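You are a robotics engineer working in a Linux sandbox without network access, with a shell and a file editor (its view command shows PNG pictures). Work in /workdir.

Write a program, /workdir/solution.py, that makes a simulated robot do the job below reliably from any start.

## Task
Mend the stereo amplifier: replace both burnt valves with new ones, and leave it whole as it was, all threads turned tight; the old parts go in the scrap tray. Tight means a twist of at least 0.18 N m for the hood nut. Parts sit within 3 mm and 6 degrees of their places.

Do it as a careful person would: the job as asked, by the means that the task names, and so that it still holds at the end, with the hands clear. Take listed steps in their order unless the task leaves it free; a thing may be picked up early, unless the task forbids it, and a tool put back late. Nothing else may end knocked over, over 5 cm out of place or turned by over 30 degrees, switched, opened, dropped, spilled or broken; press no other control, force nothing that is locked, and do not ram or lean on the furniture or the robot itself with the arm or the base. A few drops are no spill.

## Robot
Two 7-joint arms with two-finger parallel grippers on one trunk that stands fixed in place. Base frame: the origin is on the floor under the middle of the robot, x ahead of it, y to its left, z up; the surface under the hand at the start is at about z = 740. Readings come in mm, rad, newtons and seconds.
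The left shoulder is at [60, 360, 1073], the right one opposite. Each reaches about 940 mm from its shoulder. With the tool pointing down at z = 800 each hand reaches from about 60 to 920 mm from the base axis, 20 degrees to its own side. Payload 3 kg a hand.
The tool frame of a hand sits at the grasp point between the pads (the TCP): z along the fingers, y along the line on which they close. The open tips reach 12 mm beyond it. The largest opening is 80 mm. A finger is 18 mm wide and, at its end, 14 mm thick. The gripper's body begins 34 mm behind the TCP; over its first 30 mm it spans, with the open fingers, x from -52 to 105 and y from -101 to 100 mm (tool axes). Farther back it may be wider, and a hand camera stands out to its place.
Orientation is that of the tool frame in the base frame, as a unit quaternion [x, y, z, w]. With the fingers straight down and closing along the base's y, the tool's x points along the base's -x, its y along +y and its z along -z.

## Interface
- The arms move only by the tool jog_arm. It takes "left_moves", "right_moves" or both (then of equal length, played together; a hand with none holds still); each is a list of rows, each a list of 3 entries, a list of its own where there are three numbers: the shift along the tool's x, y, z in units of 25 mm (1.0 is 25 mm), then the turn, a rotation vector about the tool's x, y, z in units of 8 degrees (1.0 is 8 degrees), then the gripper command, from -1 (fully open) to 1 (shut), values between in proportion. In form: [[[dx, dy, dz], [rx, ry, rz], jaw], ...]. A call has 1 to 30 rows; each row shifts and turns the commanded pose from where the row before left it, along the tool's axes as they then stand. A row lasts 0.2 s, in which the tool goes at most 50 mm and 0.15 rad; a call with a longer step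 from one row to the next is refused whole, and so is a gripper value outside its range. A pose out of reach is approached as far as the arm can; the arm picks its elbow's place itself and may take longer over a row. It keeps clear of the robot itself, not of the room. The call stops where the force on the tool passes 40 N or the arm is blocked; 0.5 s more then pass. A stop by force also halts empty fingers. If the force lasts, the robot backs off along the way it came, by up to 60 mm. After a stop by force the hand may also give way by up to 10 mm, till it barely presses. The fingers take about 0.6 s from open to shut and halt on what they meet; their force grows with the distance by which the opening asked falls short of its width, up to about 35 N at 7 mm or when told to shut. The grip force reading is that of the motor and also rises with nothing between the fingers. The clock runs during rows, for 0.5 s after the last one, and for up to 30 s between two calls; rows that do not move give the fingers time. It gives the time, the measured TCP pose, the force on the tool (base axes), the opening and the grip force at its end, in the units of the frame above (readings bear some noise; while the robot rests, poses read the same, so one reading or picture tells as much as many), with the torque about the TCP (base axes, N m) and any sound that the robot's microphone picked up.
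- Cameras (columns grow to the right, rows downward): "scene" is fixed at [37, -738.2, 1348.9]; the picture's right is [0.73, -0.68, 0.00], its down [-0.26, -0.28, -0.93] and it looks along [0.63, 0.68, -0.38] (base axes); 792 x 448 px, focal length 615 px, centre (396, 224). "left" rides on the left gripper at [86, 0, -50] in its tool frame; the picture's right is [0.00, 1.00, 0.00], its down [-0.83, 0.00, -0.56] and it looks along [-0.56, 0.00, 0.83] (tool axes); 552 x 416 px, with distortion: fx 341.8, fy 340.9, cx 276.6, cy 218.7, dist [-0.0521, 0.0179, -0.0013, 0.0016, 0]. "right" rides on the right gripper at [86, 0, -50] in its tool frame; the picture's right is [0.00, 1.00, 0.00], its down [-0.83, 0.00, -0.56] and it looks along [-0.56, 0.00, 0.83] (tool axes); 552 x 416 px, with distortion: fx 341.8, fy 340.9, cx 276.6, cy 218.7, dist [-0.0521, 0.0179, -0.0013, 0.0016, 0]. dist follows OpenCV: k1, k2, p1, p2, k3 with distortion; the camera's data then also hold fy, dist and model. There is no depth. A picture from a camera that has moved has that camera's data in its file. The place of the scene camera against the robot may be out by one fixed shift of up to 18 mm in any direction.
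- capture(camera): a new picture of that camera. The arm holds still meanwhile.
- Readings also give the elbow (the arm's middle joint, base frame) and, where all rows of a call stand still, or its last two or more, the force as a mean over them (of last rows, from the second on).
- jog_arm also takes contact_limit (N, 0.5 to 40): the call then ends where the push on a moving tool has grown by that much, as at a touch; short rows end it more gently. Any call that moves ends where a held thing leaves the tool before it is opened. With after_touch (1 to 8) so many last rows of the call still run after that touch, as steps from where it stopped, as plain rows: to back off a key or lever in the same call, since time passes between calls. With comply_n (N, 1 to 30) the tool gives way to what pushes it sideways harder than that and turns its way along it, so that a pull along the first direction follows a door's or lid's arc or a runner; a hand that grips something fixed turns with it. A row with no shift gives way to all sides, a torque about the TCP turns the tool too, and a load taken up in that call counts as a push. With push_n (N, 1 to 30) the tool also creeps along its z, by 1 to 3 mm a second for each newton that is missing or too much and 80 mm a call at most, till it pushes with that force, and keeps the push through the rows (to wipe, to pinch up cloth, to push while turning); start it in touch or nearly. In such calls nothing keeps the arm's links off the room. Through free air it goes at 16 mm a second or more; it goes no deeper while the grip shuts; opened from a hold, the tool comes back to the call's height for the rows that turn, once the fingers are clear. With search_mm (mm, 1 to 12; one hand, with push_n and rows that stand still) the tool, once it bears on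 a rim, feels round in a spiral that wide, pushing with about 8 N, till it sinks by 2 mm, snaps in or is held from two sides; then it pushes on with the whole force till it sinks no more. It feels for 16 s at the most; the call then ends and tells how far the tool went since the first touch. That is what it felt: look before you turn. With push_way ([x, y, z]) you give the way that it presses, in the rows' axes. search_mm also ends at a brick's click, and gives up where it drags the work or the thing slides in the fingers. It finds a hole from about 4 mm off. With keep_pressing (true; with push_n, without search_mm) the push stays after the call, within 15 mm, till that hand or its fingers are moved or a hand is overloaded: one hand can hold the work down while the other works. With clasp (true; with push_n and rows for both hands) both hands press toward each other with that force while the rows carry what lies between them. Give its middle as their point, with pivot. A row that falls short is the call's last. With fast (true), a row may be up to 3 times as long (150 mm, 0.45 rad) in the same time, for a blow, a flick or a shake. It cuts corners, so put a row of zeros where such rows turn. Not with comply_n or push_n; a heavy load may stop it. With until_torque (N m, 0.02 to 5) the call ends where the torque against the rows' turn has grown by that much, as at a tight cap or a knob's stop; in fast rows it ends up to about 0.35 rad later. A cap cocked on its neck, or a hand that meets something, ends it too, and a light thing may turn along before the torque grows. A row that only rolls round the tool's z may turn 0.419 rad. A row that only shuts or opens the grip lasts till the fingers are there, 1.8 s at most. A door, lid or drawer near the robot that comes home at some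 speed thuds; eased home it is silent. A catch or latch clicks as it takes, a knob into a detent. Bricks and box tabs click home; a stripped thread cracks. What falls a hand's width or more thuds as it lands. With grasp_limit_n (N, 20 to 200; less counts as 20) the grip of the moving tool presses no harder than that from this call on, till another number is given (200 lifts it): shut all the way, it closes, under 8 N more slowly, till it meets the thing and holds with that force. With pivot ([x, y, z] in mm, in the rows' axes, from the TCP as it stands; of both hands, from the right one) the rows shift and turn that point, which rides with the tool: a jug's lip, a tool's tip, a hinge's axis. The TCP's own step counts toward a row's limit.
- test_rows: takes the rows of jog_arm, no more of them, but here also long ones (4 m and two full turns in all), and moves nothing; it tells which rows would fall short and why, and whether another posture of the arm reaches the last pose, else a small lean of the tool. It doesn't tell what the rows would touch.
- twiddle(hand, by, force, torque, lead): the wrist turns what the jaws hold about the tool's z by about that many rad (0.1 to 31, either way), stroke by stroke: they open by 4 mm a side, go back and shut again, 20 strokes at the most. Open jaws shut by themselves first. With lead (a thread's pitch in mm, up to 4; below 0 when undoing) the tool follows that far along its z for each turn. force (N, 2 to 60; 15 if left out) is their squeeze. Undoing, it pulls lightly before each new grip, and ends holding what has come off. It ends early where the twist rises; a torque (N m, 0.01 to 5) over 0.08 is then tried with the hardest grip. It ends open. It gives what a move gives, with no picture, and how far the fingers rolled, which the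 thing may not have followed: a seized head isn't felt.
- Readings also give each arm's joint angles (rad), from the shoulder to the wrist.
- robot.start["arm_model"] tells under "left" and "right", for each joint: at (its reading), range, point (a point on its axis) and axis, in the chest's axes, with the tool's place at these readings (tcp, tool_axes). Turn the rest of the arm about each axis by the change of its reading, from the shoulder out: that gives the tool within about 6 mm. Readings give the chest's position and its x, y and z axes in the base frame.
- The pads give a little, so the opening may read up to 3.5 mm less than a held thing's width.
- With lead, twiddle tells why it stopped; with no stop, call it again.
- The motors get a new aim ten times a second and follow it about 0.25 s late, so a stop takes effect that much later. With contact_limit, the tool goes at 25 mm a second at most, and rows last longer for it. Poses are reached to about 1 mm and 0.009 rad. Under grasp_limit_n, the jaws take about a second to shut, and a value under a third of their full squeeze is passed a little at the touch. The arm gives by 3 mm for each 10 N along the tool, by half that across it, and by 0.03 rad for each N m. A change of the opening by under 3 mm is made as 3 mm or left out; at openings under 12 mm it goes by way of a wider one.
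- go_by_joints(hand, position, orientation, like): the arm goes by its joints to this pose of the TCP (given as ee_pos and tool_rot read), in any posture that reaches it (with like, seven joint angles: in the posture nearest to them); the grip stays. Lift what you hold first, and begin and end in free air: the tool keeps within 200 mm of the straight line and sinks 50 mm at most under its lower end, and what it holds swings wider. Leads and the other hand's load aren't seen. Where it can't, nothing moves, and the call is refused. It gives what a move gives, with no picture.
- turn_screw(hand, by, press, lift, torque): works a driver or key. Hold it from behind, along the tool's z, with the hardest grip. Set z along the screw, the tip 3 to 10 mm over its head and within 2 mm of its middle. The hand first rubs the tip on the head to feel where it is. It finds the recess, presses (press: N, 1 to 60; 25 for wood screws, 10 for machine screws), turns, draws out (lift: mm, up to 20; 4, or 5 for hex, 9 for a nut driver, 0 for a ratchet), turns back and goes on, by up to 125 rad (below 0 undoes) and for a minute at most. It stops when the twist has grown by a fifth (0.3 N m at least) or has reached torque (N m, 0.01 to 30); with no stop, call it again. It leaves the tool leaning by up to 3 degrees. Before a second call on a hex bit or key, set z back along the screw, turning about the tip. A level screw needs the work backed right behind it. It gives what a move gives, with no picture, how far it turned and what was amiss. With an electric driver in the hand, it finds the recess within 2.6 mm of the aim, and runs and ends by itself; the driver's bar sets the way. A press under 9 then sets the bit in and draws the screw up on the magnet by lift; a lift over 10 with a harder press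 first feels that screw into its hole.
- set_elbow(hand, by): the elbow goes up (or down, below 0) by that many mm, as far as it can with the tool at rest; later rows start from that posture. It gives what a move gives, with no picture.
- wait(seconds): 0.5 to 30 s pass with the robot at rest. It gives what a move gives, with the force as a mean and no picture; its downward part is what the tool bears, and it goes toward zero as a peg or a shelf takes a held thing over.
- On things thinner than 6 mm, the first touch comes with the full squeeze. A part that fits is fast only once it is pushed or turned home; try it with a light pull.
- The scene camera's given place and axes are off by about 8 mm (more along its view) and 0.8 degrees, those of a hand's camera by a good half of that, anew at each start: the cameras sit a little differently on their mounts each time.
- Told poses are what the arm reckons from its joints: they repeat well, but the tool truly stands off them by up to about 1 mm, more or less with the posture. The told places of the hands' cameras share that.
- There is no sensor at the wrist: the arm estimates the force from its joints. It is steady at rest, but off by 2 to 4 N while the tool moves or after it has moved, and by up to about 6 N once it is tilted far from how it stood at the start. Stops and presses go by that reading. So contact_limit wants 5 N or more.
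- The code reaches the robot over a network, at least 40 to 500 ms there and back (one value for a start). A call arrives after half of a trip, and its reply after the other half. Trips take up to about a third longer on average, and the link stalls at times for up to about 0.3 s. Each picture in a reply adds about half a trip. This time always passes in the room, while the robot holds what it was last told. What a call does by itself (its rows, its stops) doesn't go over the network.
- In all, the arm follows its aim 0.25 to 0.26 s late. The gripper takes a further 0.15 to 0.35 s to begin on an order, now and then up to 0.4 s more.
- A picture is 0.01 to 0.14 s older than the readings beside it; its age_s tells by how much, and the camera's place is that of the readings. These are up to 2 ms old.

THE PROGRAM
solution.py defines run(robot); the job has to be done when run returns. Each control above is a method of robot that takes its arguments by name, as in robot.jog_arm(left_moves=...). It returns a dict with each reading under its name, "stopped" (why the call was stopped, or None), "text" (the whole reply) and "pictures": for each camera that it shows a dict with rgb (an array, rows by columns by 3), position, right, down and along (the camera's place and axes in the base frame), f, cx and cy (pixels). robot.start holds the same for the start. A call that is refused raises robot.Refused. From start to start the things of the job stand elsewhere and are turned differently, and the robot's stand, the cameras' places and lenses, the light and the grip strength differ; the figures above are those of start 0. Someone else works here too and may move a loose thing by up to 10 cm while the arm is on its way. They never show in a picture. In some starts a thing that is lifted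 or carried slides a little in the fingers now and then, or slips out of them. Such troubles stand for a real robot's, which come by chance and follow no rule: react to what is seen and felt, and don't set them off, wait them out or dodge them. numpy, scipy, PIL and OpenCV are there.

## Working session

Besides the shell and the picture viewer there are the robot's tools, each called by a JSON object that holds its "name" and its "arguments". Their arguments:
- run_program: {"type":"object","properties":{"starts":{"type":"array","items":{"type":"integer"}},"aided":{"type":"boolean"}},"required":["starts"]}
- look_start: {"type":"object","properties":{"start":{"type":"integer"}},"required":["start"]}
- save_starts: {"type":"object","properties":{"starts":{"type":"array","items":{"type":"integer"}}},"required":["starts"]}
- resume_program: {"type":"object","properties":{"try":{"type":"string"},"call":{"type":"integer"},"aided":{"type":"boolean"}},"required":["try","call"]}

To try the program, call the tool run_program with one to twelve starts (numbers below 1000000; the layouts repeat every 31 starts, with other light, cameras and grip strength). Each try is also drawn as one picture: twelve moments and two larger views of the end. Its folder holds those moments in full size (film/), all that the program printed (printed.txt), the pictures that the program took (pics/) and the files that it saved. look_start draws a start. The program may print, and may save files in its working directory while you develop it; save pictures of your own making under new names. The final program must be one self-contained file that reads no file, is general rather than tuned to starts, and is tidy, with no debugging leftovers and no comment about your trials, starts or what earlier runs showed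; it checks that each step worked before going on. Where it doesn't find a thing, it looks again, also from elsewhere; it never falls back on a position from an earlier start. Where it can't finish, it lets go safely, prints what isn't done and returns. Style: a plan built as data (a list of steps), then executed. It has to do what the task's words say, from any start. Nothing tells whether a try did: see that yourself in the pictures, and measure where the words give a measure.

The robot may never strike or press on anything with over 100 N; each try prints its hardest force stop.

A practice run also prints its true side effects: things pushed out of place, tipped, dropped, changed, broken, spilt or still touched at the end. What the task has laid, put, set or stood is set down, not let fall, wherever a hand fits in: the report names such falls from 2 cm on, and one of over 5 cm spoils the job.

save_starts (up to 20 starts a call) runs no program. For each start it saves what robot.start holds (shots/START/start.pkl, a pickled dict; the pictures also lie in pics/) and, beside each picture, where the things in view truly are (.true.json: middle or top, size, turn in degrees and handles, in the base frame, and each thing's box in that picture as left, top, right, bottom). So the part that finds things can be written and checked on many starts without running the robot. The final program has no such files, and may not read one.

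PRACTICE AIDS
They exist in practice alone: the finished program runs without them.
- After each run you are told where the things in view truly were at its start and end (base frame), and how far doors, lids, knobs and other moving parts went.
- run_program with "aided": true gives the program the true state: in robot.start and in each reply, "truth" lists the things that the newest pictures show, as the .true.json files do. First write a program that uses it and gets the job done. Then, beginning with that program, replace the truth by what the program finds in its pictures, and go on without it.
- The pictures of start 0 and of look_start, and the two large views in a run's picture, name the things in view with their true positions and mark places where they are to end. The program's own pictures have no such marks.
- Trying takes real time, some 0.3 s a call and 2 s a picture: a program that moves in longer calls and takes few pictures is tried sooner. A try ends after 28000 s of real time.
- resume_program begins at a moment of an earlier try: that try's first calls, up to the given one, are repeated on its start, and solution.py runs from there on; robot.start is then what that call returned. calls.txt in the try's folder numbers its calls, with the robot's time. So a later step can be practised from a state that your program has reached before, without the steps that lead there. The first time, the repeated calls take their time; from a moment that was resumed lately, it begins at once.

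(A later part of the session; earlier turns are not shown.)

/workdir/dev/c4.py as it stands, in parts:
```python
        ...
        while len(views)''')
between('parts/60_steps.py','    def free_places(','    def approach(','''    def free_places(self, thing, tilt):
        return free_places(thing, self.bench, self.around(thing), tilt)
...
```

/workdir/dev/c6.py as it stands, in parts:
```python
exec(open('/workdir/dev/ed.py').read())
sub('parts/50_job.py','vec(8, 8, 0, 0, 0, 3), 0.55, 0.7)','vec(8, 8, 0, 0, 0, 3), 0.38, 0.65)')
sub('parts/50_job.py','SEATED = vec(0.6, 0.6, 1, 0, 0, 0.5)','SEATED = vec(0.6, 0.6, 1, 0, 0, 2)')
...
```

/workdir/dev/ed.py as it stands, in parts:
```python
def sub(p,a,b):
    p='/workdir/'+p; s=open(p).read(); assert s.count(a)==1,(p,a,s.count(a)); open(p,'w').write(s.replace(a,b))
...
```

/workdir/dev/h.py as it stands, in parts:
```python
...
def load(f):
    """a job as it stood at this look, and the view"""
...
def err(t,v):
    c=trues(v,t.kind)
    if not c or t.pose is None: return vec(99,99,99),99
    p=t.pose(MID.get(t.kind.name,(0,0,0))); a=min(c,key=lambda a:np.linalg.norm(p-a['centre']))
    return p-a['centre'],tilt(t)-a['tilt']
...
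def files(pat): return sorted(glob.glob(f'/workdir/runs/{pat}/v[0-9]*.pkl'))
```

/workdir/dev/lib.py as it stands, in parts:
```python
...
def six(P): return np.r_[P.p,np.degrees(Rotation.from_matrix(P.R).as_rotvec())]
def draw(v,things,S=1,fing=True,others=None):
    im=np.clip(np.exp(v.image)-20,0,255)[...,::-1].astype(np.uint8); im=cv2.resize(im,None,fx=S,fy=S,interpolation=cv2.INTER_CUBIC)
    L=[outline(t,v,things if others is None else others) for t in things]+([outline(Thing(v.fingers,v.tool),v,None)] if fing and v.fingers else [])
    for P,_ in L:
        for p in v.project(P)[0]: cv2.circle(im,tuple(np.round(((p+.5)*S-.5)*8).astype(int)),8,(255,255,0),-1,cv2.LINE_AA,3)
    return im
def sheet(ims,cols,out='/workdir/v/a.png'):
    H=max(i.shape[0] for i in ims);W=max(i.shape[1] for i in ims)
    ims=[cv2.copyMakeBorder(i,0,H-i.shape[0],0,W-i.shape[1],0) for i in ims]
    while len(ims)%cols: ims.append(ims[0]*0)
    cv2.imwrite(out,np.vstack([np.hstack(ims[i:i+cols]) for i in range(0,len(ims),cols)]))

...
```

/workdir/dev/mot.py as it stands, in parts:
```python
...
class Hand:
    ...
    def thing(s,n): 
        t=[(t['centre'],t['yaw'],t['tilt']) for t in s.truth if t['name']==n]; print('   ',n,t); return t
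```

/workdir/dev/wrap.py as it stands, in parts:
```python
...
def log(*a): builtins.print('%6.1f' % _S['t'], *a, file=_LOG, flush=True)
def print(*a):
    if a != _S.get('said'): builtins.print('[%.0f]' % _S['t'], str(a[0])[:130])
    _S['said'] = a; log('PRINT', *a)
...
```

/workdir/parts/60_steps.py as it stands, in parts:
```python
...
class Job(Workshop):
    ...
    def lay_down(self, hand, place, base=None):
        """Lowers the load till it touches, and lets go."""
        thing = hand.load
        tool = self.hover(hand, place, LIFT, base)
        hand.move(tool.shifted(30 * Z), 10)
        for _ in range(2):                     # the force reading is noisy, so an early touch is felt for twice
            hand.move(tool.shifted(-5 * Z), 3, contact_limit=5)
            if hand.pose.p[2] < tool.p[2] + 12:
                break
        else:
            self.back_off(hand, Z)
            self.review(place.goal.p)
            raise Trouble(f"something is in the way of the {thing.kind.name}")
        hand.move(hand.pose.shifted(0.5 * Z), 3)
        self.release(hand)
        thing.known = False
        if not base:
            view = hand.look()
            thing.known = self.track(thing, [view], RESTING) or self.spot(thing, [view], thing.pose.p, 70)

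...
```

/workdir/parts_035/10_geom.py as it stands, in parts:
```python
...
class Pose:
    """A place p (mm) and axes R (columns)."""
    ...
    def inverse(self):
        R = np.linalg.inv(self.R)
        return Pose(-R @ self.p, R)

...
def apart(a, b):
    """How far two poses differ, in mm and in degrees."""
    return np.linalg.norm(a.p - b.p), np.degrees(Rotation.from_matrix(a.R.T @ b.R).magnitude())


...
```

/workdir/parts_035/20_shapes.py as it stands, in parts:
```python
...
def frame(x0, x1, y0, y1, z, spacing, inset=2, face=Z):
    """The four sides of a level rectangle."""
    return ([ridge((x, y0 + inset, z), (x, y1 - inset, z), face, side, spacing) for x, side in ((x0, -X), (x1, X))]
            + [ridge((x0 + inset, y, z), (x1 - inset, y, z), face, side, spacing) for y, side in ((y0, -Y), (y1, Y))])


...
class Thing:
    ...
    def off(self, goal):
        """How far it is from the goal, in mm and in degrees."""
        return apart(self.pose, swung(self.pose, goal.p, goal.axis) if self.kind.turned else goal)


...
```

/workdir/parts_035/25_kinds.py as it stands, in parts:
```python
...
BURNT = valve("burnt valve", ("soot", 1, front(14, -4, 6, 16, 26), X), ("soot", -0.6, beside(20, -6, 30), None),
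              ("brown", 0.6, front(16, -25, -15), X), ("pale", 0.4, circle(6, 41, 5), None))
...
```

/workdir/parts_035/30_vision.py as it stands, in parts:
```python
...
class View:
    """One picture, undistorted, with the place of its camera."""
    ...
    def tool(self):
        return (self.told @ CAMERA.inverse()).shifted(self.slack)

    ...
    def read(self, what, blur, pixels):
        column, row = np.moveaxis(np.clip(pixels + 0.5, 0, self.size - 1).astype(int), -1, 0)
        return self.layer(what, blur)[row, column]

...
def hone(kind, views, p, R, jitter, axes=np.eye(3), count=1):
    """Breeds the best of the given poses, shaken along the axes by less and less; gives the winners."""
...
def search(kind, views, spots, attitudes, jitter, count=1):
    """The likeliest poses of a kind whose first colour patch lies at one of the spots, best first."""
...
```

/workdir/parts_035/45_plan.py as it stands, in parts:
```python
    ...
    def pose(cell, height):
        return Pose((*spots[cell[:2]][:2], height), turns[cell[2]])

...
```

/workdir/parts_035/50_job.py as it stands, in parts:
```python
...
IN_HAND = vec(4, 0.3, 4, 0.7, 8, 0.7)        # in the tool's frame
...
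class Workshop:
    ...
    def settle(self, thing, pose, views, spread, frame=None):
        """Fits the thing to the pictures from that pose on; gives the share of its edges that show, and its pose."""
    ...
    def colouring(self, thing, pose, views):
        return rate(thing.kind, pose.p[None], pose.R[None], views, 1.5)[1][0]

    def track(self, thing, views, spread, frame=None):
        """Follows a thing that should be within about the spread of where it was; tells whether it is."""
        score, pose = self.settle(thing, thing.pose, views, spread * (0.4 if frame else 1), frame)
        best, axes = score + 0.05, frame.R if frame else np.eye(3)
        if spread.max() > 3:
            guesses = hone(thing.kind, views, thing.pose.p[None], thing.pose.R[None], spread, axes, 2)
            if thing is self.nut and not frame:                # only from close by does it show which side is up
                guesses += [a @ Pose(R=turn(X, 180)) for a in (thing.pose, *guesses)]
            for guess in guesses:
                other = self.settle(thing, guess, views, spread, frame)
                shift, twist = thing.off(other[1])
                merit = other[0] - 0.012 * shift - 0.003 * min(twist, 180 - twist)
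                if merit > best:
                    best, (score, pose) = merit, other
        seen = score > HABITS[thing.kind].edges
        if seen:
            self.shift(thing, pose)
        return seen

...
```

```bash
cd /workdir && awk '/STEP put the right burnt/,/STEP plug a new valve into the right/' runs/037_start209/log.txt | grep -v settle | cut -c1-250; diff <(cut -d' ' -f1,4 runs/036_start209/calls.txt | head -200) <(cut -d' ' -f1,4 runs/037_start209/calls.txt | head -200) | head; sed -n 160,175p runs/037_start209/calls.txt | tr '\n' ';'
```

```text
 458.7 STEP put the right burnt valve in the scrap tray #145
 458.7  approach right burnt valve [653.3 -39.2 833.5] tilt 0.0 dir -118 ERR [-0.7  0.8 -0.5] (true tilt 0 yaw -90.0) lean 45 cost 0.6 [ 0.  0. 14.]
 490.3   look 19 right #156 [667.9 -74.4 886.8] axis [-27  65 -71] w 50.2 q [ 0.4  0.7 -0.2  1.6  1.   1.2 -2.2]
 490.3    seen amplifier [681.    3.8 817.5] tilt 0.0 yaw 0.3 ERR [-1.   1.8  0.5] (true tilt 0 yaw -90.0) moved 1.3 mm 0.3 deg
 490.3    seen burnt valve [653.  -37.9 834.4] tilt 0.0 dir -118 ERR [-1.   2.1  0.4] (true tilt 0 yaw -90.0) moved 0.5 mm 0.0 deg
 496.1    #158 jog_arm {'right_moves': 10, 'contact_limit': 8} [654.3 -38.3 849. ] F [ 4.4  0.4 -0.3] w 50.2 q [ 0.4  0.8 -0.1  1.6  1.   1.1 -2.3] | None |  
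 496.1   approach -> True
 498.2   shut on 27.6
 500.2    #160 jog_arm {'right_moves': 5} [653.8 -38.7 893.3] F [ 1.2  2.2 -2.9] w 27.6 q [ 0.4  0.7 -0.1  1.6  1.   1.2 -2.2] | None | pop 
 500.2   lifted, width 27.6
 500.2  hover right [ 678.4 -300.6  770. ] cost 2.2
 509.3   look 20 right #166 [ 692.4 -299.9  817.1] axis [-55   0 -84] w 27.6 q [ 0.5  1.1 -0.6  1.1  0.5  1.7 -0.2]
 509.3    seen burnt valve [ 677.7 -299.9  814.3] tilt 78.8 dir -0 ERR [-0.3  1.1 -1.7] (true tilt 78 yaw 116.0) moved 0.3 mm 0.7 deg
 509.3    seen tray [ 678.1 -276.6  765.3] tilt 0.0 yaw 0.1 ERR [-0.9  1.4  0.3] (true tilt 0 yaw -90.0) moved 1.1 mm 0.0 deg
 512.1   hover -> [-0.2 -0.1  0. ] 0.8 deg
 516.7    #169 jog_arm {'right_moves': 12, 'contact_limit': 5} [ 693.6 -300.8  776.4] F [ 0.1  0.3 -0.2] w 27.6 q [ 0.5  1.2 -0.6  1.1  0.6  1.6 -0.2] | stopped in row 11 (right hand): the force on the tool changed by as much as was asked; the comman
 517.9   release burnt valve [ 677.8 -299.8  772.9] tilt 77.8 dir 0 ERR [-1.2  1.2 -1.1] (true tilt 77 yaw 118.0) w 27.6
 521.8  review [ 678.1 -276.6  767.8]
 526.7   look 21 right #176 [ 617.2 -276.3 1001.4] axis [   0    0 -100] w 37.8 q [ 1.1  0.2 -1.   2.1  0.2  0.9 -0. ]
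 534.9   look 22 right #181 [ 708.9 -328.9 1001.9] axis [   0    0 -100] w 37.8 q [ 0.6  0.4 -0.6  1.7  0.3  1.1 -2.2]
 534.9    seen tray [ 678.4 -276.4  764.6] tilt 0.0 yaw 0.0 ERR [-0.6  1.6 -0.4] (true tilt 0 yaw -90.0) moved 0.8 mm 0.1 deg
 534.9    sight 1.06 burnt valve [ 681.2 -300.   767.1] tilt 92.0 dir 0 ERR [-0.8  1.  -0.9] (true tilt 92 yaw 84.0)
 534.9    seen burnt valve [ 681.2 -300.   767.1] tilt 92.0 dir 0 ERR [-0.8  1.  -0.9] (true tilt 92 yaw 84.0) moved 6.7 mm 14.2 deg
 534.9 STEP put the left burnt valve in the scrap tray #181
 534.9  approach right burnt valve [652.8  45.6 834.5] tilt 0.0 dir -118 ERR [-1.2  1.6  0.5] (true tilt 0 yaw -90.0) lean 30 cost 1.8 [-2.   0.  17.5]
 554.2    #184 set_elbow {'hand': 'right', 'by': 200} [ 667.2 -138.7  959.8] F [0.3 1.3 1.5] w 37.8 q [ 0.6  0.3 -0.2  2.  -0.1  0.6 -0.4] | None |  
 561.5   look 23 right #189 [624.7  53.  898.6] axis [ 49 -13 -86] w 49.6 q [ 1.2  0.6 -0.5  1.8 -0.3  0.5  1.3]
 561.5    seen amplifier [681.2   3.6 816.8] tilt 0.0 yaw 0.0 ERR [-0.8  1.6 -0.2] (true tilt 0 yaw -90.0) moved 0.7 mm 0.3 deg
 561.5    seen burnt valve [653.4  45.6 834.1] tilt 0.0 dir -120 ERR [-0.6  1.6  0.1] (true tilt 0 yaw -90.0) moved 0.4 mm 0.0 deg
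 567.2    #191 jog_arm {'right_moves': 10, 'contact_limit': 8} [652.8  45.  851.9] F [2.1 1.4 3.2] w 32.5 q [ 1.1  0.8 -0.5  1.8 -0.3  0.4  1.2] | None |  
 567.2   approach -> True
 568.8   shut on 27.6
 570.7    #193 jog_arm {'right_moves': 5} [652.9  44.7 895.1] F [1.4 2.  0.6] w 27.6 q [ 1.1  0.7 -0.5  1.8 -0.3  0.5  1.2] | None | pop 
 570.7   lifted, width 27.6
 570.7  hover right [ 673.9 -240.4  775.9] cost 4.2
 579.9   look 24 right #199 [ 689.9 -240.9  828.8] axis [-56   0 -83] w 27.6 q [ 0.3  1.  -0.2  1.1  0.2  1.6  0.1]
 579.9    seen burnt valve [ 675.4 -240.8  819.5] tilt 65.2 dir -0 ERR [-0.6  1.2 -0.5] (true tilt 64 yaw -83.0) moved 0.5 mm 1.3 deg
 579.9    seen tray [ 678.2 -275.8  764.6] tilt 0.0 yaw 0.1 ERR [-0.8  2.2 -0.4] (true tilt 0 yaw -90.0) moved 0.6 mm 0.1 deg
 582.5   hover -> [-0.8  0.5  0.2] 1.5 deg
 587.0    #202 jog_arm {'right_moves': 12, 'contact_limit': 5} [ 689.5 -241.1  789.2] F [3.1 0.1 1.2] w 27.6 q [ 0.3  1.  -0.2  1.1  0.2  1.5  0.1] | stopped in row 11 (right hand): the force on the tool changed by as much as was asked; the commanded
 588.2   release burnt valve [ 674.3 -240.2  779.3] tilt 63.9 dir 0 ERR [-0.7  0.8 -0.7] (true tilt 63 yaw -82.0) w 27.6
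 592.0  review [ 678.2 -275.8  767.1]
 596.8   look 25 right #209 [ 616.7 -275.7 1000.1] axis [   0    0 -100] w 37.8 q [ 0.4  0.1 -0.3  2.1  0.   0.9  0.1]
 604.8   look 26 right #214 [ 708.1 -328.7 1000.7] axis [   0    0 -100] w 37.8 q [ 0.1  0.4 -0.1  1.7  0.   1.  -2.1]
 604.8    seen tray [ 678.8 -276.3  765.1] tilt 0.0 yaw 0.0 ERR [-0.2  1.7  0.1] (true tilt 0 yaw -90.0) moved 0.9 mm 0.1 deg
 604.8    sight 0.95 burnt valve [ 676.8 -238.5  767.4] tilt 92.0 dir 1 ERR [-0.2  1.5 -0.6] (true tilt 92 yaw -90.0)
 604.8    seen burnt valve [ 676.8 -238.5  767.4] tilt 92.0 dir 1 ERR [-0.2  1.5 -0.6] (true tilt 92 yaw -90.0) moved 12.3 mm 28.1 deg
 604.8    seen burnt valve [ 681.6 -299.8  767.5] tilt 92.0 dir 0 ERR [-0.4  1.2 -0.5] (true tilt 92 yaw 84.0) moved 0.6 mm 0.1 deg
 604.8 STEP plug a new valve into the right socket #214
19,22c19,22
< 19 jog_arm
< 20 capture
< 21 test_rows
< 22 jog_arm
---
> 19 set_elbow
> 20 jog_arm
> 21 capture
> 22 test_rows
160 500.2 s jog_arm;161 500.8 s test_rows;162 502.2 s test_rows;163 505.0 s jog_arm;164 507.8 s jog_arm;165 509.3 s jog_arm;166 509.8 s capture;167 512.1 s jog_arm;168 513.5 s jog_arm;169 516.7 s jog_arm;170 517.9 s jog_arm;171 519.5 s jog_arm;172 521.8 s jog_arm;173 522.5 s test_rows;174 525.2 s jog_arm;175 526.7 s jog_arm;
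```

```bash
cd /workdir && cat > solution.py <<'E'
def run(robot):
    s = robot.start
    print(s['text'][:1500])
    print([ (a['name'], a.get('centre'), a.get('tilt')) for a in s.get('truth') or [] if 'burnt' in a['name']])
E
```

```text
(no output)
```

{"name": "resume_program", "arguments": {"try": "036_start209", "call": 170, "aided": true}}

```text
start 209: the program ran to its end; ended at 498 s after 0 calls; force stops 0; side effects: none; picture: runs/038_start209/film.png
truly, at the start (base frame, mm): valve hood middle [654.0, 2.0, 862.0], turned -90.0 degrees; new valve middle [586.0, 240.0, 763.0], turned 94.0 degrees; new valve middle [722.0, 201.0, 763.0], turned -85.0 degrees; hood nut middle [654.0, 2.0, 881.0], turned -90.0 degrees; burnt valve middle [654.0, 44.0, 834.0], turned -90.0 degrees; burnt valve middle [654.0, -40.0, 834.0], turned -90.0 degrees; scrap top [679.0, -278.0, 752.0], turned -90.0 degrees; scrap tray middle [679.0, -278.0, 765.0], turned -90.0 degrees; stereo amplifier middle [682.0, 2.0, 817.0], turned -90.0 degrees; valve holder middle [669.0, 262.0, 758.0], turned -90.0 degrees; kit board middle [709.0, 2.0, 744.0], turned -90.0 degrees
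truly, at the end (base frame, mm): valve hood middle [748.0, 370.0, 758.0], turned -45.0 degrees; new valve middle [585.0, 241.0, 763.0], turned 96.0 degrees; new valve middle [722.0, 201.0, 764.0], turned -85.0 degrees; hood nut middle [798.0, -365.0, 756.0], turned -155.0 degrees; burnt valve middle [654.0, 44.0, 834.0], turned -90.0 degrees; burnt valve middle [656.0, -302.0, 775.0], turned 54.0 degrees; scrap top [679.0, -278.0, 752.0], turned -90.0 degrees; scrap tray middle [679.0, -278.0, 765.0], turned -90.0 degrees; cassette single middle [594.0, -213.0, 642.0], turned -92.0 degrees; kit board middle [719.0, -213.0, 604.0], turned -90.0 degrees; stereo amplifier middle [682.0, 2.0, 817.0], turned -90.0 degrees; kit board middle [709.0, 2.0, 744.0], turned -90.0 degrees; white patch plug middle [990.0, -314.0, 505.0], turned 90.0 degrees; teal mailer right front ear middle [577.0, 52.0, 601.0], turned to -0.0 degrees (shut 90.0, open 0.0); kit board middle [1019.0, -231.0, 494.0], turned -90.0 degrees
truly, parts that move: teal mailer right front ear turns from 90 (shut) to 0 (open) degrees: -0 at the start, -0 to -0 on the way, -0 at the end; teal mailer front wall turns from 90 (shut) to 0 (open) degrees: 0 at the start, 0 to 0 on the way, 0 at the end; teal mailer left front ear turns from 90 (shut) to 0 (open) degrees: -0 at the start, -0 to -0 on the way, -0 at the end
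time_s: 497.7
left_ee_pos: [329.8, 478.7, 1229.6]
left_tool_rot: [-0.002, 1.0, 0.0, 0.0]
left_ft_force: [-0.5, 0.4, -2.0]
left_wrist_torque: [-0.05, -0.07, -0.2]
left_width: 49.9
left_gripper_force: 0.0
left_joint angles: [-0.567, -0.829, 0.096, 2.379, 0.07, 1.59, -0.497]
left_elbow: [-85.2, 258.1, 1347.0]
right_ee_pos: [706.8, -302.0, 793.6]
right_tool_rot: [-0.008, 0.938, 0.003, -0.345]
right_ft_force: [1.8, 1.1, -0.4]
right_wrist_torque: [-0.14, 0.43, 0.15]
right_width: 33.5
right_gripper_force: 0.1
right_joint angles: [0.171, 1.435, -0.38, 0.443, 0.394, 1.998, -0.014]
right_elbow: [384.0, -335.1, 1040.1]
right hand out of reach, approached as far as the arm can: row 4 (row 4: the arm is stretched; short by 11.0 mm and 0.0 rad)
right joints allow a turn about the tool's z of: [2.094, -3.665]
chest position: [-0.0, 0.1, 1073.0]
chest axes: [[1.0, -0.0001, 0.0001], [0.0001, 1.0, 0.0], [-0.0001, 0.0, 1.0]]
[('burnt valve', [654.0, 44.0, 834.0], 0), ('burnt valve', [656.0, -302.0, 775.0], 109)]
```

```bash
cd /workdir && ls runs/037_start209/pics | grep right.png | tr '\n' ' '; python - <<'E'
import cv2, numpy as np, pickle
a=cv2.imread('runs/036_start209/pics/195_right.png')
d=pickle.load(open('runs/037_start209/v020.pkl','rb')); b=cv2.imdecode(d['pic']['rgb'],1)[...,::-1]
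a0=cv2.imread('runs/036_start209/pics/184_right.png')
d=pickle.load(open('runs/037_start209/v019.pkl','rb')); b0=cv2.imdecode(d['pic']['rgb'],1)[...,::-1]
cv2.imwrite('v/m.png',np.vstack([np.hstack([a0,b0]),np.hstack([a,b])]))
E
cat dev/lib.py | head -60
```

```text
000_right.png 053_right.png 061_right.png 067_right.png 074_right.png 080_right.png 088_right.png 101_right.png 113_right.png 130_right.png 138_right.png 185_right.png 196_right.png 206_right.png 212_right.png 221_right.png 231_right.png 242_right.png 247_right.png 255_right.png 266_right.png 274_right.png 368_right.png 379_right.png 391_right.png 403_right.png 410_right.png import glob,pickle,time,json,sys,os
for f in sorted(glob.glob('/workdir/parts/*.py')): exec(compile(open(f).read().replace('        self.low = (self.solids','        self.groups = list(edges); self.low = (self.solids'),f,'exec'))
np.set_printoptions(precision=2, suppress=True, linewidth=170)
def angle_between(a,b): return np.degrees(np.arccos(np.clip(np.dot(unit(a), unit(b)), -1, 1)))
def level(x,y,z,yaw): return Pose((x,y,z),turn(Z,yaw))
def along(p,axis): return swung(Pose(),p,unit(axis))
def loadv(f,mount=Pose()):
    d=pickle.load(open(f,'rb')); p=d['pic']; r=d['read']
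    h=min(('left','right'),key=lambda h:np.linalg.norm(np.array(r.get(h+'_ee_pos',(1e4,0,0)))-p['position']))
    v=View(p,mount,r.get(h+'_width',80.0)); v.truth=r.get('truth'); v.name=f; return v
def truths(s):
    T={}
    for c in ('scene','left','right'):
        for t in json.load(open(f'/workdir/shots/{s%31}/pics/000_{c}.true.json'))['things']: T[(t['name'],tuple(t.get('centre',t.get('top'))))]=t
    return list(T.values())
def trueamp(s):
    t=[t for t in truths(s) if t['name']=='hood nut'][0]; return level(*t['centre'][:2],748,t['yaw']+90)
def world(s):
    A=trueamp(s); T=lambda k,*p:Thing(k,A@Pose(p))
    return dict(amp=T(AMP,0,0,0),hood=T(HOOD,0,0,125),nut=T(NUT,0,0,133),b0=T(BURNT,0,-42,86),b1=T(BURNT,0,42,86),bench=T(BENCH,55,0,0),wall=T(SIDE_WALL,55,0,0),back=T(BACK,55,0,0),tray=T(TRAY,25,-280,0),holder=T(HOLDER,15,260,0))
def six(P): return np.r_[P.p,np.degrees(Rotation.from_matrix(P.R).as_rotvec())]
def draw(v,things,S=1,fing=True,others=None):
    im=np.clip(np.exp(v.image)-20,0,255)[...,::-1].astype(np.uint8); im=cv2.resize(im,None,fx=S,fy=S,interpolation=cv2.INTER_CUBIC)
    L=[outline(t,v,things if others is None else others) for t in things]+([outline(Thing(v.fingers,v.tool),v,None)] if fing and v.fingers else [])
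    for P,_ in L:
        for p in v.project(P)[0]: cv2.circle(im,tuple(np.round(((p+.5)*S-.5)*8).astype(int)),8,(255,255,0),-1,cv2.LINE_AA,3)
    return im
def sheet(ims,cols,out='/workdir/v/a.png'):
    H=max(i.shape[0] for i in ims);W=max(i.shape[1] for i in ims)
    ims=[cv2.copyMakeBorder(i,0,H-i.shape[0],0,W-i.shape[1],0) for i in ims]
    while len(ims)%cols: ims.append(ims[0]*0)
    cv2.imwrite(out,np.vstack([np.hstack(ims[i:i+cols]) for i in range(0,len(ims),cols)]))

SETS=[(14,31,'r'),(14,31,'l'),(14,32,'r'),(14,32,'l'),(14,49,'r')]+[(15,s,h) for s in(39,45,60,58) for h in 'rl']
def views(r,s,h,mount=Pose()): return [loadv(f,mount) for f in sorted(glob.glob(f'/workdir/runs/{r:03d}_start{s}/{h}[0-9]*.pkl'),key=lambda f:(len(f),f))]
def calibrated():
    C=pickle.load(open('/workdir/v/cal.pkl','rb')); out={}
    for k in SETS:
        V=views(*k)
        for v,(p,R,sl) in zip(V,C[k]): v.mount=Pose(p,R); v.slack=sl
        out[k]=V
    return out
def groupfit(name,data,reach=8,ringy=True):
    """data: list of (view, thing, others); fits a displacement for each edge group"""
    n=len(data[0][1].kind.groups)
    for g in range(n):
        Js,Os,Ss=[],[],[]
        for v,t,others in data:
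            E=t.kind.groups[g]; k=Kind('g',t.kind.solids,[E],turned=t.kind.turned)
            P,T=outline(Thing(k,t.pose),v,others)
            if not len(P): continue
            px,_,loc=v.project(P); N=v.across(loc,T); flat=N*v.focal/loc[:,2:]
            pull=np.c_[flat,-np.sum(flat*loc[:,:2],1)/loc[:,2]]@v.camera.R.T@t.pose.R
            L=t.pose.inverse()(P); c=np.zeros(3) if t.kind.turned else E[:,:3].mean(0); rad=unit((L-c)*(1,1,0)+1e-9)
            isring=np.ptp(E[:,3:6],axis=0).max()>0.5 or t.kind.turned
            Js.append(np.c_[pull*((0,0,1) if t.kind.turned else 1),np.sum(pull*rad,1)*isring]); o,s=v.steps(px,N,reach); Os.append(o); Ss.append(s)
        if not Js: continue
        J,O,S=map(np.concatenate,(Js,Os,Ss)); x=np.zeros(4)
        for blur in np.geomspace(reach/2,.7,25):
            l=S*np.exp(-.5*((O-(J@x)[:,None])/blur)**2); w=l.sum(1)/(l.sum(1)+.25); tg=(l*O).sum(1)/(l.sum(1)+1e-9)
```

View /workdir/v/m.png

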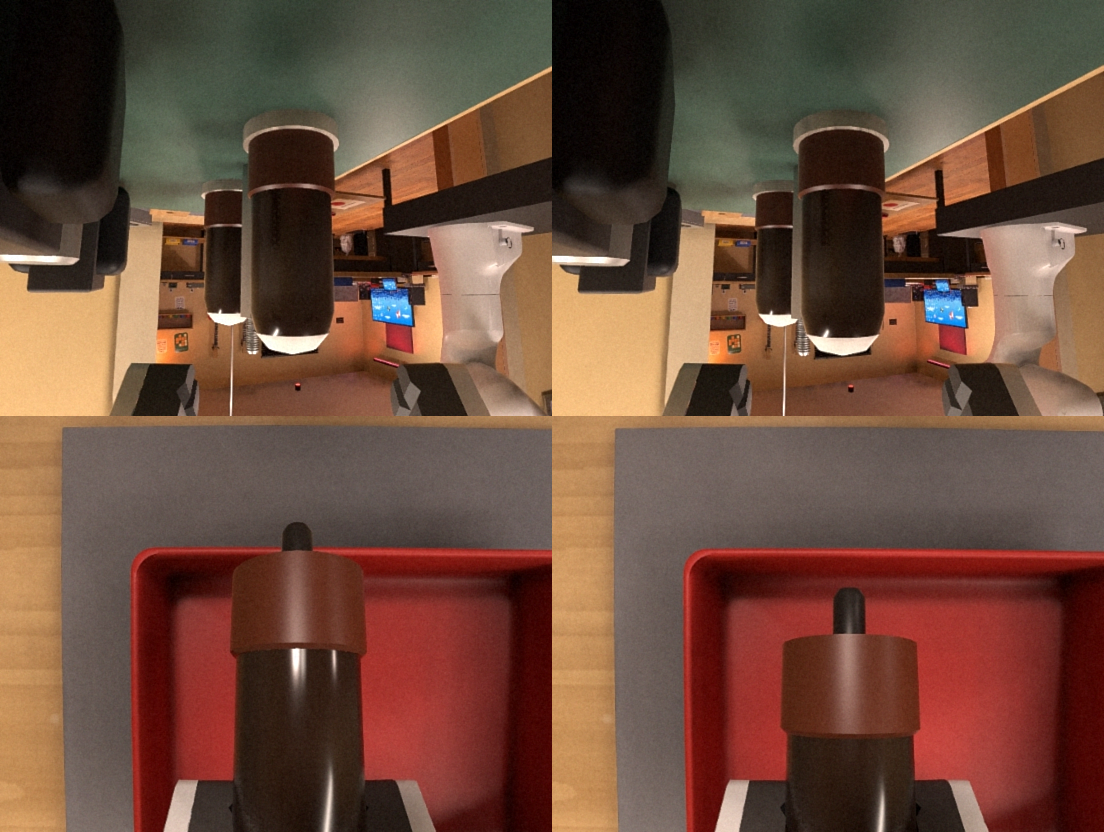

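```bash
cd /workdir && export OMP_NUM_THREADS=1 && cat dev/h.py; cat > dev/s1.py <<'E'
exec(open('/workdir/dev/lib.py').read())
import PIL.Image
d=pickle.load(open('runs/037_start209/v020.pkl','rb'))
pic=json.load(open('runs/036_start209/pics/195_right.json')); pic['rgb']=np.array(PIL.Image.open('runs/036_start209/pics/195_right.png').convert('RGB'))
v=View(pic,Pose(*d['mount']),d['width'],d['bias'])
job=Job.__new__(Job); job.things=[]; job.fitted={}; job.amp=job.nut=None
st=d['state'][d['load']]; t=Thing(BURNT,Pose(*st[2])); job.things=[t]
p0=t.pose
print(six(v.tool.inverse()@p0))
s,p=job.settle(t,p0,[v],IN_HAND*0.4,v.tool); print(s,t.off(p))
print(job.track(t,[v],IN_HAND,v.tool), Thing(BURNT,p0).off(t.pose), v.tool.inverse()(t.pose.p)-v.tool.inverse()(p0.p))
ims=[draw(v,[t])]
for sl in (10,15,20,25,30):
    t.pose=p0; s,p=job.settle(t,p0@Pose((0,0,-sl)),[v],IN_HAND,v.tool); print(sl,s,t.off(p),p0.inverse()(p.p), job.colouring(t,p,[v]))
    if sl==20: ims.append(draw(v,[Thing(BURNT,p)]))
sheet(ims,2)
E
python dev/s1.py
```

```text
exec(open('/workdir/dev/lib.py').read())
NAMES = {'amplifier': 'stereo amplifier', 'nut': 'hood nut', 'hood': 'valve hood', 'tray': 'scrap tray', 'holder': 'valve holder', 'bench': 'kit board'}
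MID = {'amplifier': (28, 0, 69), 'hood': (0, 0, -10.5), 'tray': (0, 0, 17.5), 'holder': (0, 0, 10), 'bench': (0, 0, -4)}
class H0:
    load=None
def ortho(R): return Rotation.from_matrix(R).as_matrix()
def load(f):
    """a job as it stood at this look, and the view"""
    d=pickle.load(open(f,'rb')); pic=dict(d['pic']); pic['rgb']=cv2.imdecode(pic['rgb'],1)
    v=View(pic,Pose(*d['mount']),d['width'],d['bias']); v.truth=d['truth']; v.name=f[-22:-4]
    J=Job.__new__(Job); global Hand
    keep=Hand; Hand=lambda *a:H0(); Job.__init__(J,None); Hand=keep
    for t,(n,k,p) in zip(J.things,d['state']):
        t.pose=p and Pose(p[0],ortho(p[1])); t.known=k
    J.fitted={k:J.things[i] for k,i in d['fitted'].items()}
    J.hand=J.hands[d['hand']=='right']; J.hand.load=d['load'] and J.things[d['load']]; J.hand.pose=v.tool
    return J,v
def trues(v,kind): return [a for a in v.truth if a['name']==NAMES.get(kind.name,kind.name) and 'centre' in a]
def tilt(t): return angle_between(t.pose.axis,Z)
def err(t,v):
    c=trues(v,t.kind)
    if not c or t.pose is None: return vec(99,99,99),99
    p=t.pose(MID.get(t.kind.name,(0,0,0))); a=min(c,key=lambda a:np.linalg.norm(p-a['centre']))
    return p-a['centre'],tilt(t)-a['tilt']
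def label(kind,a,views,others):
    c=vec(*a['centre']); R=np.array([turn(Z,d)@turn(Y,a['tilt']) for d in range(0,360,3)])
    e,col=rate(kind,np.tile(c,(len(R),1)),R,views,2); t=Thing(kind,Pose(c,R[(e+.3*col).argmax()]))
    s=fit(views,[([t],Pose(c),vec(1,1,.7,.7,.7,2))],others,4)[0]; return t,s
def files(pat): return sorted(glob.glob(f'/workdir/runs/{pat}/v[0-9]*.pkl'))
[ 11.06  -0.21   9.94 122.25 -81.6  -50.82]
0.32469003200531005 (np.float64(1.5886877530426575), np.float64(3.5389677658560648))
True (np.float64(17.014973034750717), np.float64(0.6178365572027121)) [12.87  0.34 11.12]
10 0.5074526764625726 (np.float64(10.560984103005833), np.float64(0.9567761134181314)) [  0.33  -1.66 -10.42] 0.5830635618131532
15 0.5305999187712974 (np.float64(14.86554566769409), np.float64(0.838623077284341)) [  0.24  -1.45 -14.79] 0.6567466746436224
20 0.6671710111656968 (np.float64(18.47580285113991), np.float64(1.5272557960354545)) [  0.24  -1.68 -18.4 ] 0.6867652857745136
25 0.4801912916467545 (np.float64(23.728955227868074), np.float64(2.6927185446139013)) [  0.14  -1.44 -23.68] 0.5076463549225418
30 0.34182098064016786 (np.float64(30.30124356055273), np.float64(2.9540546227746676)) [  0.03  -1.12 -30.28] 0.5057104392998197
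```

```bash
cd /workdir && python - <<'E'
import glob,re
for f in sorted(glob.glob('runs/0[23]*/log.txt')):
    L=[l for l in open(f) if 'settle' not in l]
    for i,l in enumerate(L):
        if ' hover ' in l and '->' not in l:
            for j in range(i+1,min(i+8,len(L))):
                if 'PRINT' in L[j]: break
                m=re.search(r'(seen|NOT SEEN) (new valve|burnt valve|nut|hood).*ERR (\[.*?\]).*moved ([\d.]+) mm ([\d.]+) deg',L[j])
                if m:
                    e=[float(x) for x in m[3][1:-1].split()]
                    if float(m[4])>3 or float(m[5])>4 or m[1]!='seen' or max(map(abs,e))>3: print(f[5:17],L[j-1].split()[1:3],m[1],m[2],m[3],m[4],m[5])
                    break
E
```

```text
020_start0/l ['look', '20'] seen burnt valve [-1.1 -0.2  0.4] 3.3 0.2
020_start0/l ['look', '28'] NOT SEEN new valve [-2.  -0.7  1.7] 0.0 0.0
020_start18/ ['look', '31'] NOT SEEN new valve [-0.8 -0.3  0.2] 0.0 0.0
020_start20/ ['look', '20'] seen burnt valve [ 0.3 -0.2 -3.3] 2.4 1.8
020_start20/ ['look', '24'] seen burnt valve [ 0.9 -0.3 -2.6] 6.5 2.9
020_start20/ ['look', '36'] seen new valve [ 0.3 -2.4 -0.2] 4.0 1.5
020_start20/ ['look', '55'] NOT SEEN hood [-0.8  1.5 -0.2] 0.0 0.0
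020_start26/ ['look', '14'] seen nut [-1.1  0.7  2.1] 8.9 0.6
020_start4/l ['look', '32'] NOT SEEN new valve [ 0.3 -0.3  1.5] 0.0 0.0
020_start8/l ['look', '39'] seen new valve [0.7 0.9 0.3] 1.6 4.4
021_start11/ ['look', '37'] seen new valve [10.9 -0.4 -1.3] 11.7 4.0
021_start15/ ['look', '25'] seen burnt valve [ 3.6  0.1 -1.7] 1.6 0.2
021_start15/ ['look', '48'] seen new valve [ 1.  -0.9  0.6] 1.5 6.3
021_start15/ ['look', '57'] seen new valve [0.9 0.5 0.7] 2.6 4.8
021_start24/ ['look', '322'] seen burnt valve [-64.4 325.7 -40.9] 0.2 2.2
021_start24/ ['look', '327'] seen burnt valve [  26.3 -298.1  -19.3] 0.4 0.1
021_start9/l ['look', '25'] seen burnt valve [ 1.3 -3.8  1.2] 3.2 1.3
022_start15/ ['look', '35'] seen new valve [-0.6 -1.8  0.8] 3.8 0.2
025_start10/ ['look', '53'] seen new valve [0.9 1.3 3.8] 3.0 5.9
025_start28/ ['look', '83'] seen new valve [-1.7  0.7  3.5] 2.7 5.1
026_start105 ['look', '20'] seen burnt valve [-1.3 -0.   0.7] 3.2 0.4
026_start106 ['look', '20'] NOT SEEN burnt valve [20.1  0.8  3.9] 0.0 0.0
026_start107 ['look', '16'] seen nut [-1.   0.7  0.3] 3.6 0.7
026_start107 ['look', '26'] seen burnt valve [-19.3   1.1   2.7] 4.1 10.0
026_start113 ['look', '28'] seen new valve [-2.4 -0.2  1.2] 1.3 4.7
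026_start113 ['look', '46'] seen nut [-2.  -1.   0.3] 3.2 0.5
026_start96/ ['look', '28'] NOT SEEN new valve [-1.3 -2.   0.8] 0.0 0.0
026_start98/ ['look', '28'] NOT SEEN new valve [-0.5 -0.7  1.4] 0.0 0.0
029_start125 ['look', '29'] seen new valve [-1.1 -0.  -5. ] 7.2 10.3
029_start137 ['look', '24'] seen burnt valve [ 0.2  1.4 -0.3] 6.6 2.8
029_start142 ['look', '31'] NOT SEEN new valve [-0.7 -0.2  2.2] 0.0 0.0
029_start146 ['look', '35'] seen new valve [-1.2  0.2  2.5] 2.3 4.7
029_start148 ['look', '34'] NOT SEEN new valve [-1.8 -1.1  1.2] 0.0 0.0
029_start149 ['look', '28'] NOT SEEN new valve [-0.4 -1.1  3.1] 0.0 0.0
031_start142 ['look', '31'] NOT SEEN new valve [0.  0.5 1.1] 0.0 0.0
032_start142 ['look', '31'] NOT SEEN new valve [-0.7  0.3  1.7] 0.0 0.0
033_start142 ['look', '31'] NOT SEEN new valve [-0.6 -0.7  1.3] 0.0 0.0
034_start161 ['look', '28'] seen new valve [1.1 0.5 2.6] 1.0 4.5
034_start170 ['look', '29'] seen new valve [-0.7  5.3 -0.3] 6.1 9.6
034_start170 ['look', '30'] seen new valve [-0.2  4.   1.4] 2.2 2.3
034_start170 ['look', '31'] seen new valve [-0.4  3.2  2.1] 1.5 2.8
034_start171 ['look', '16'] seen nut [-0.5 -3.5 -0. ] 1.2 0.4
034_start171 ['look', '34'] seen new valve [-2.5 -0.8  0.2] 3.2 1.0
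034_start173 ['look', '11'] seen nut [-0.1  0.4  0.5] 4.4 0.7
034_start175 ['look', '38'] seen new valve [-1.9 -4.3  1.5] 1.3 0.7
034_start179 ['look', '44'] seen nut [-0.5 -1.1  0. ] 5.4 0.7
034_start181 ['look', '14'] seen nut [-1.   1.5 -0.4] 3.3 1.0
034_start181 ['look', '31'] seen new valve [ 1.2 -7.5 -1.3] 5.3 3.1
034_start181 ['look', '32'] seen new valve [-0.2 -3.  -0.1] 5.2 3.9
034_start181 ['look', '36'] seen new valve [-0.6  2.6  2.6] 3.4 6.6
037_start209 ['look', '40'] seen nut [-0.6  0.8 -0.3] 4.9 0.8
037_start211 ['look', '28'] NOT SEEN new valve [-1.6 -1.   1.6] 0.0 0.0
037_start212 ['look', '37'] seen new valve [-1.3  1.6  3.3] 2.2 3.9
037_start214 ['look', '22'] seen burnt valve [ 1.2  1.2 -0.3] 15.0 2.2
037_start214 ['look', '37'] seen new valve [1.3 0.9 0.5] 3.4 1.3
037_start217 ['look', '28'] NOT SEEN new valve [-2.  -0.5  2.8] 0.0 0.0
```

View /workdir/v/a.png

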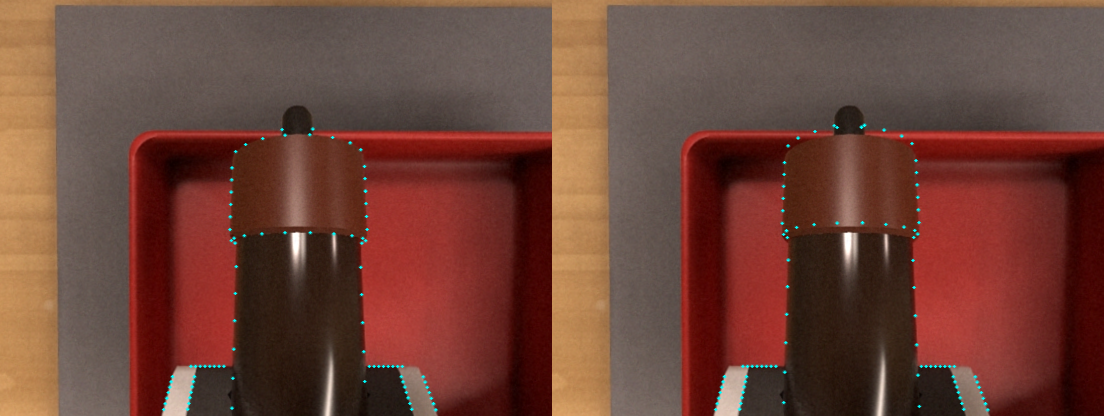

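```bash
cd /workdir && export OMP_NUM_THREADS=1 && cat > dev/s2.py <<'E'
exec(open('/workdir/dev/h.py').read())
def track2(self, thing, views, spread, frame, slides, pen):
    score, pose = self.settle(thing, thing.pose, views, spread * 0.4, frame)
    best, axes = score + 0.05, frame.R
    for s in slides:
        a = thing.pose @ Pose(-s*Z)
        for guess in hone(thing.kind, views, a.p[None], a.R[None], spread, axes, 2):
            other = self.settle(thing, guess, views, spread, frame)
            shift, twist = thing.off(other[1])
            merit = other[0] - pen * shift - 0.003 * min(twist, 180 - twist)
            if merit > best: best, (score, pose) = merit, other
    return score, pose
rows=[]
for f in files('02[69]*')+files('03[47]*'):
    d=pickle.load(open(f,'rb'))
    if not d['load'] or d['state'][d['load']][0]!='burnt valve': continue
    J,v=load(f); t=J.hand.load; p0=t.pose; e0=err(t,v)
    out=[]
    for sl,pen in (((0,),.012),((0,12,22),.006)):
        s,p=track2(J,t,[v],IN_HAND,v.tool,sl,pen); e=err(Thing(BURNT,p),v); out.append((s,np.linalg.norm(e[0]),e[1],t.off(p)[0]))
    rows.append(out)
    if np.linalg.norm(e0[0])>4 or max(o[1] for o in out)>4 or min(o[0] for o in out)<.6: print(v.name,e0[0],'%.1f'%e0[1],np.array(out).ravel(),flush=True)
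R=np.array(rows); print(len(R), np.percentile(R[:,:,0],[5,50],axis=0), np.percentile(R[:,:,1],[50,95,100],axis=0))
E
time python dev/s2.py
```

```text
/026_start106/v020 [20.06  0.84  3.87] 4.7 [ 0.46 19.42 -2.1   4.67  0.77  3.42  4.67 21.8 ]
/026_start107/v026 [-18.64   1.08   6.67] -2.0 [  0.62  19.48 -11.62   4.42   0.87   2.22   1.83  18.88]
/029_start137/v024 [ 6.77  1.39 -0.33] -1.0 [0.76 1.43 1.8  6.58 0.76 1.43 1.8  6.58]
/034_start183/v047 [-2.88  1.17 -3.14] -0.5 [0.8  1.87 1.79 2.83 0.8  1.87 1.78 2.83]
/037_start214/v022 [16.01  0.93  1.57] 0.2 [ 0.84  1.7   2.15 15.03  0.84  1.7   2.21 15.04]
86 [[0.67 0.7 ]
 [0.81 0.81]] [[ 1.54  1.53]
 [ 2.72  2.49]
 [19.48  3.42]]
real	2m4.115s
user	1m59.704s
sys	0m3.155s
```

```bash
cd /workdir && export OMP_NUM_THREADS=1 && python - <<'E'
exec(open('dev/ed.py').read())
sub('parts/50_job.py','''            guesses = hone(thing.kind, views, thing.pose.p[None], thing.pose.R[None], spread, axes, 2)
''','''            pulled = bool(frame) and thing.kind is BURNT       # it may have slid far while its socket held it back
            guesses = [guess for z in ((0, -12, -22) if pulled else (0,))
                       for guess in hone(thing.kind, views, thing.pose([z * Z]), thing.pose.R[None], spread, axes, 2)]
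''')
sub('parts/50_job.py','''other[0] - 0.012 * shift''','''other[0] - (0.006 if pulled else 0.012) * shift''')
sub('parts/60_steps.py','''            if hand.pose.p[2] < tool.p[2] + 12:
''','''            if apart(hand.pose, tool)[0] < 12:
''')
E
W=210 sh dev/brief.sh 034_start181 | awk '/STEP plug a new valve into the right/,/STEP put the hood/' | cut -c1-200; python - <<'E'
import cv2, numpy as np
ims=[cv2.resize(cv2.imread(f'runs/{r}/a{n:03d}.jpg'),None,fx=.5,fy=.5,interpolation=cv2.INTER_AREA) for r,n in (('034_start181',31),('034_start181',32),('034_start181',36),('034_start170',29),('034_start170',30),('034_start175',38))]
cv2.imwrite('v/m.png',np.vstack([np.hstack(ims[:3]),np.hstack(ims[3:])]))
E
```

```text
 544.0 STEP plug a new valve into the right socket #208
 544.0 move_over new valve 7.3
 544.0 approach left new valve [703.3 379.9 763.2] tilt 92.0 dir -68 ERR [ 2.3 1.9 -0.8] (t 92 yaw -148.0) lean 90 cost 0.4 [-4. 0. 6.]
 566.4 #212 set_elbow {'hand': 'right', 'by': 200} [ 351.3 -465.9 1217.9] F [-0.1 -0.1 -0.1] w 34.1 | None | 
 568.5 #214 set_elbow {'hand': 'right', 'by': 200} [ 331.9 -480.2 1231.9] F [-0.2 -1.4 0. ] w 34.1 | None | 
 576.5 seen new valve [700.4 378.9 762.8] tilt 92.0 dir -68 ERR [-0.6 0.9 -1.2] (t 92 yaw -148.0) moved 3.1 mm 0.4 deg
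 581.2 #223 jog_arm {10, 'contact_limit': 8} [702.7 371.7 766.7] F [0.8 0.1 0.3] w 49.8 | None | 
 582.9 shut on 27.4
 584.5 hover left [ 687.6 -106.9 761.5] cost 7.3
 595.3 seen new valve [ 687.3 -107.2 805.9] tilt 92.1 dir 170 ERR [-0.7 0.8 -1.1] (t 92 yaw 91.0) moved 0.6 mm 0.1 deg
 596.7 hover -> [-0.6 0. 0.1] 0.2 deg
 600.5 #236 jog_arm {12, 'contact_limit': 5} [ 680.6 -107.1 768.5] F [-0.8 -0.1 0.3] w 27.4 | @11 TOUCH
 601.3 release new valve [ 686.9 -107.1 766. ] tilt 92.1 dir 170 ERR [-1.1 0.9 -1. ] (t 92 yaw 91.0) w 27.4
 605.4 seen new valve [ 687. -107.2 761.9] tilt 92.0 dir 170 ERR [-1. 0.8 -1.1] (t 92 yaw 91.0) moved 4.1 mm 0.3 deg
 605.4 approach right new valve [ 687. -107.2 761.9] tilt 92.0 dir 170 ERR [-1. 0.8 -1.1] (t 92 yaw 91.0) lean 45 cost 2.4 [-2.8 0. 8.8]
 627.3 seen new valve [ 686.3 -107.3 762.9] tilt 92.0 dir 170 ERR [-1.7 0.7 -0.1] (t 92 yaw 91.0) moved 1.2 mm 0.1 deg
 632.0 #255 jog_arm {10, 'contact_limit': 8} [ 677.9 -107.5 766.3] F [-0.1 -0.2 1.8] w 50.1 | None | 
 633.9 shut on 27.8
 635.5 hover right [752.4 11.5 833. ] cost 2.8
 642.8 #261 set_elbow {'hand': 'right', 'by': 200} [743.8 -8.1 918.7] F [-0.2 -0.9 -0.2] w 26.9 | None | 
 645.8 seen new valve [750.2 15.5 859.7] tilt 3.2 dir -60 ERR [ 1.2 -7.5 -1.3] (t 2 yaw -49.0) moved 5.3 mm 3.1 deg
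 645.8 seen amplifier [780.9 53.4 815.7] tilt 0.0 yaw -0.1 ERR [-1.1 1.4 -1.3] (t 0 yaw -90.0) moved 0.4 mm 0.2 deg
 647.2 hover -> [ 1.8 -4.3 0.5] 3.0 deg
 648.6 #266 jog_arm {4, 'contact_limit': 6} [755.7 2.8 858.4] F [ 0.6 -2.4 2.2] w 26.9 | None | 
 665.8 #267 jog_arm {5, 'push_n': 28, 'search_mm': 4} [757.6 2.3 857.7] F [-1.5 -1. 8.5] w 26.9 | None | 
 667.0 hover right [752.8 11.4 832.7] cost 2.8
 669.6 seen new valve [751.8 16. 861.9] tilt 4.0 dir -85 ERR [-0.2 -3. -0.1] (t 1 yaw -48.0) moved 5.2 mm 3.9 deg
 669.6 seen amplifier [781. 53.5 815.8] tilt 0.0 yaw -0.2 ERR [-1. 1.5 -1.2] (t 0 yaw -90.0) moved 0.3 mm 0.1 deg
 671.1 hover -> [ 1.2 -4.2 0.1] 3.9 deg
 672.5 #275 jog_arm {4, 'contact_limit': 6} [756.7 -1. 858.4] F [ 0.2 -0.5 0.7] w 26.9 | None | 
 677.6 #276 jog_arm {5, 'push_n': 28, 'search_mm': 4} [758.7 -5.1 842.9] F [-2.3 -1.6 2.7] w 26.9 | @5 it sank and bears again, or is held from two sides | snap 
 677.6 release new valve [753.7 8. 833.5] tilt 5.2 dir -67 ERR [-0.3 -3. -0.5] (t 0 yaw -47.0) w 26.9
 681.8 seen new valve [753.6 10.6 832.9] tilt 5.6 dir -70 ERR [-0.4 -0.4 -1.1] (t 0 yaw -47.0) moved 2.7 mm 0.5 deg
 681.8 STEP plug a new valve into the left socket #280
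 681.8 move_over new valve 4.4
 681.8 approach left new valve [779.6 224.5 763.4] tilt 92.0 dir -34 ERR [ 3.6 8.5 -0.6] (t 92 yaw -119.0) lean 105 cost 1.5 [-3.9 0. 5. ]
 704.1 seen new valve [775.2 217.2 763. ] tilt 92.0 dir -33 ERR [-0.8 1.2 -1. ] (t 92 yaw -119.0) moved 8.5 mm 0.8 deg
 704.1 approach -> False
 704.1 move_over new valve 4.0
 704.1 approach left new valve [775.2 217.2 763. ] tilt 92.0 dir -33 ERR [-0.8 1.2 -1. ] (t 92 yaw -119.0) lean 105 cost 1.1 [ -3.9 0. -21. ]
 714.5 seen new valve [775.5 217.1 762.7] tilt 92.0 dir -33 ERR [-0.5 1.1 -1.3] (t 92 yaw -119.0) moved 0.4 mm 0.2 deg
 719.2 #298 jog_arm {10, 'contact_limit': 8} [757.8 227.7 766.1] F [1.7 0. 2.3] w 37.4 | None | 
 720.4 shut on 30.6
 722.0 hover left [687.1 373.1 761.5] cost 4.0
 726.1 #304 set_elbow {'hand': 'left', 'by': 200} [687.1 392.9 809.4] F [0.3 1.5 2.1] w 30.6 | None | 
 727.2 seen new valve [687.4 374.6 808.6] tilt 85.5 dir -89 ERR [-0.6 2.6 2.6] (t 92 yaw -176.0) moved 3.4 mm 6.6 deg
 728.7 hover -> [-0. -1.4 -1.3] 6.5 deg
 732.4 #309 jog_arm {12, 'contact_limit': 5} [687.2 391.7 772. ] F [0.8 1.5 1.1] w 30.6 | @10 TOUCH
 733.1 release new valve [687.1 373.4 769.2] tilt 91.7 dir -90 ERR [-0.9 2.4 2.2] (t 98 yaw -167.0) w 30.6
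 737.3 seen new valve [685.9 374.4 762.6] tilt 92.0 dir -90 ERR [-1.1 1.4 -0.4] (t 92 yaw -178.0) moved 6.8 mm 0.4 deg
 737.3 approach left new valve [685.9 374.4 762.6] tilt 92.0 dir -90 ERR [-1.1 1.4 -0.4] (t 92 yaw -178.0) lean 45 cost 1.3 [-2.8 0. 24.8]
 743.8 seen new valve [686.6 374.4 763.3] tilt 92.0 dir -91 ERR [-0.4 1.4 0.3] (t 92 yaw -178.0) moved 1.0 mm 0.1 deg
 748.4 #321 jog_arm {10, 'contact_limit': 8} [686.5 348.4 765.5] F [ 1.8 -0.3 2.2] w 49.6 | None | 
 750.1 shut on 27.8
 751.7 hover left [753.2 95.6 832.8] cost 1.7
 758.1 seen new valve [752.1 96.1 861.2] tilt 0.1 dir -39 ERR [-0.9 1.1 -0.8] (t 0 yaw 101.0) moved 1.3 mm 0.5 deg
 758.1 seen amplifier [780.6 52.9 815.9] tilt 0.0 yaw -0.2 ERR [-1.4 0.9 -1.1] (t 0 yaw -90.0) moved 0.8 mm 0.0 deg
 759.6 hover -> [-0.8 -1.5 0.1] 0.4 deg
 761.0 #331 jog_arm {4, 'contact_limit': 6} [753. 95.8 872.3] F [0.7 1.3 1. ] w 27.8 | None | 
 764.8 #332 jog_arm {5, 'push_n': 28, 'search_mm': 4} [754.3 96.4 857.2] F [1.7 2.2 3.2] w 27.8 | @5 it sank and bears again, or is held from two sides | snap 
 764.8 release new valve [753.1 95.5 833. ] tilt 0.5 dir 67 ERR [-0.9 1.5 -1. ] (t 0 yaw 101.0) w 27.8
 769.0 seen new valve [753.1 95.7 831.9] tilt 0.7 dir -104 ERR [-0.9 1.7 -2.1] (t 0 yaw 101.0) moved 1.1 mm 1.2 deg
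 769.0 STEP put the hood back on #336
```

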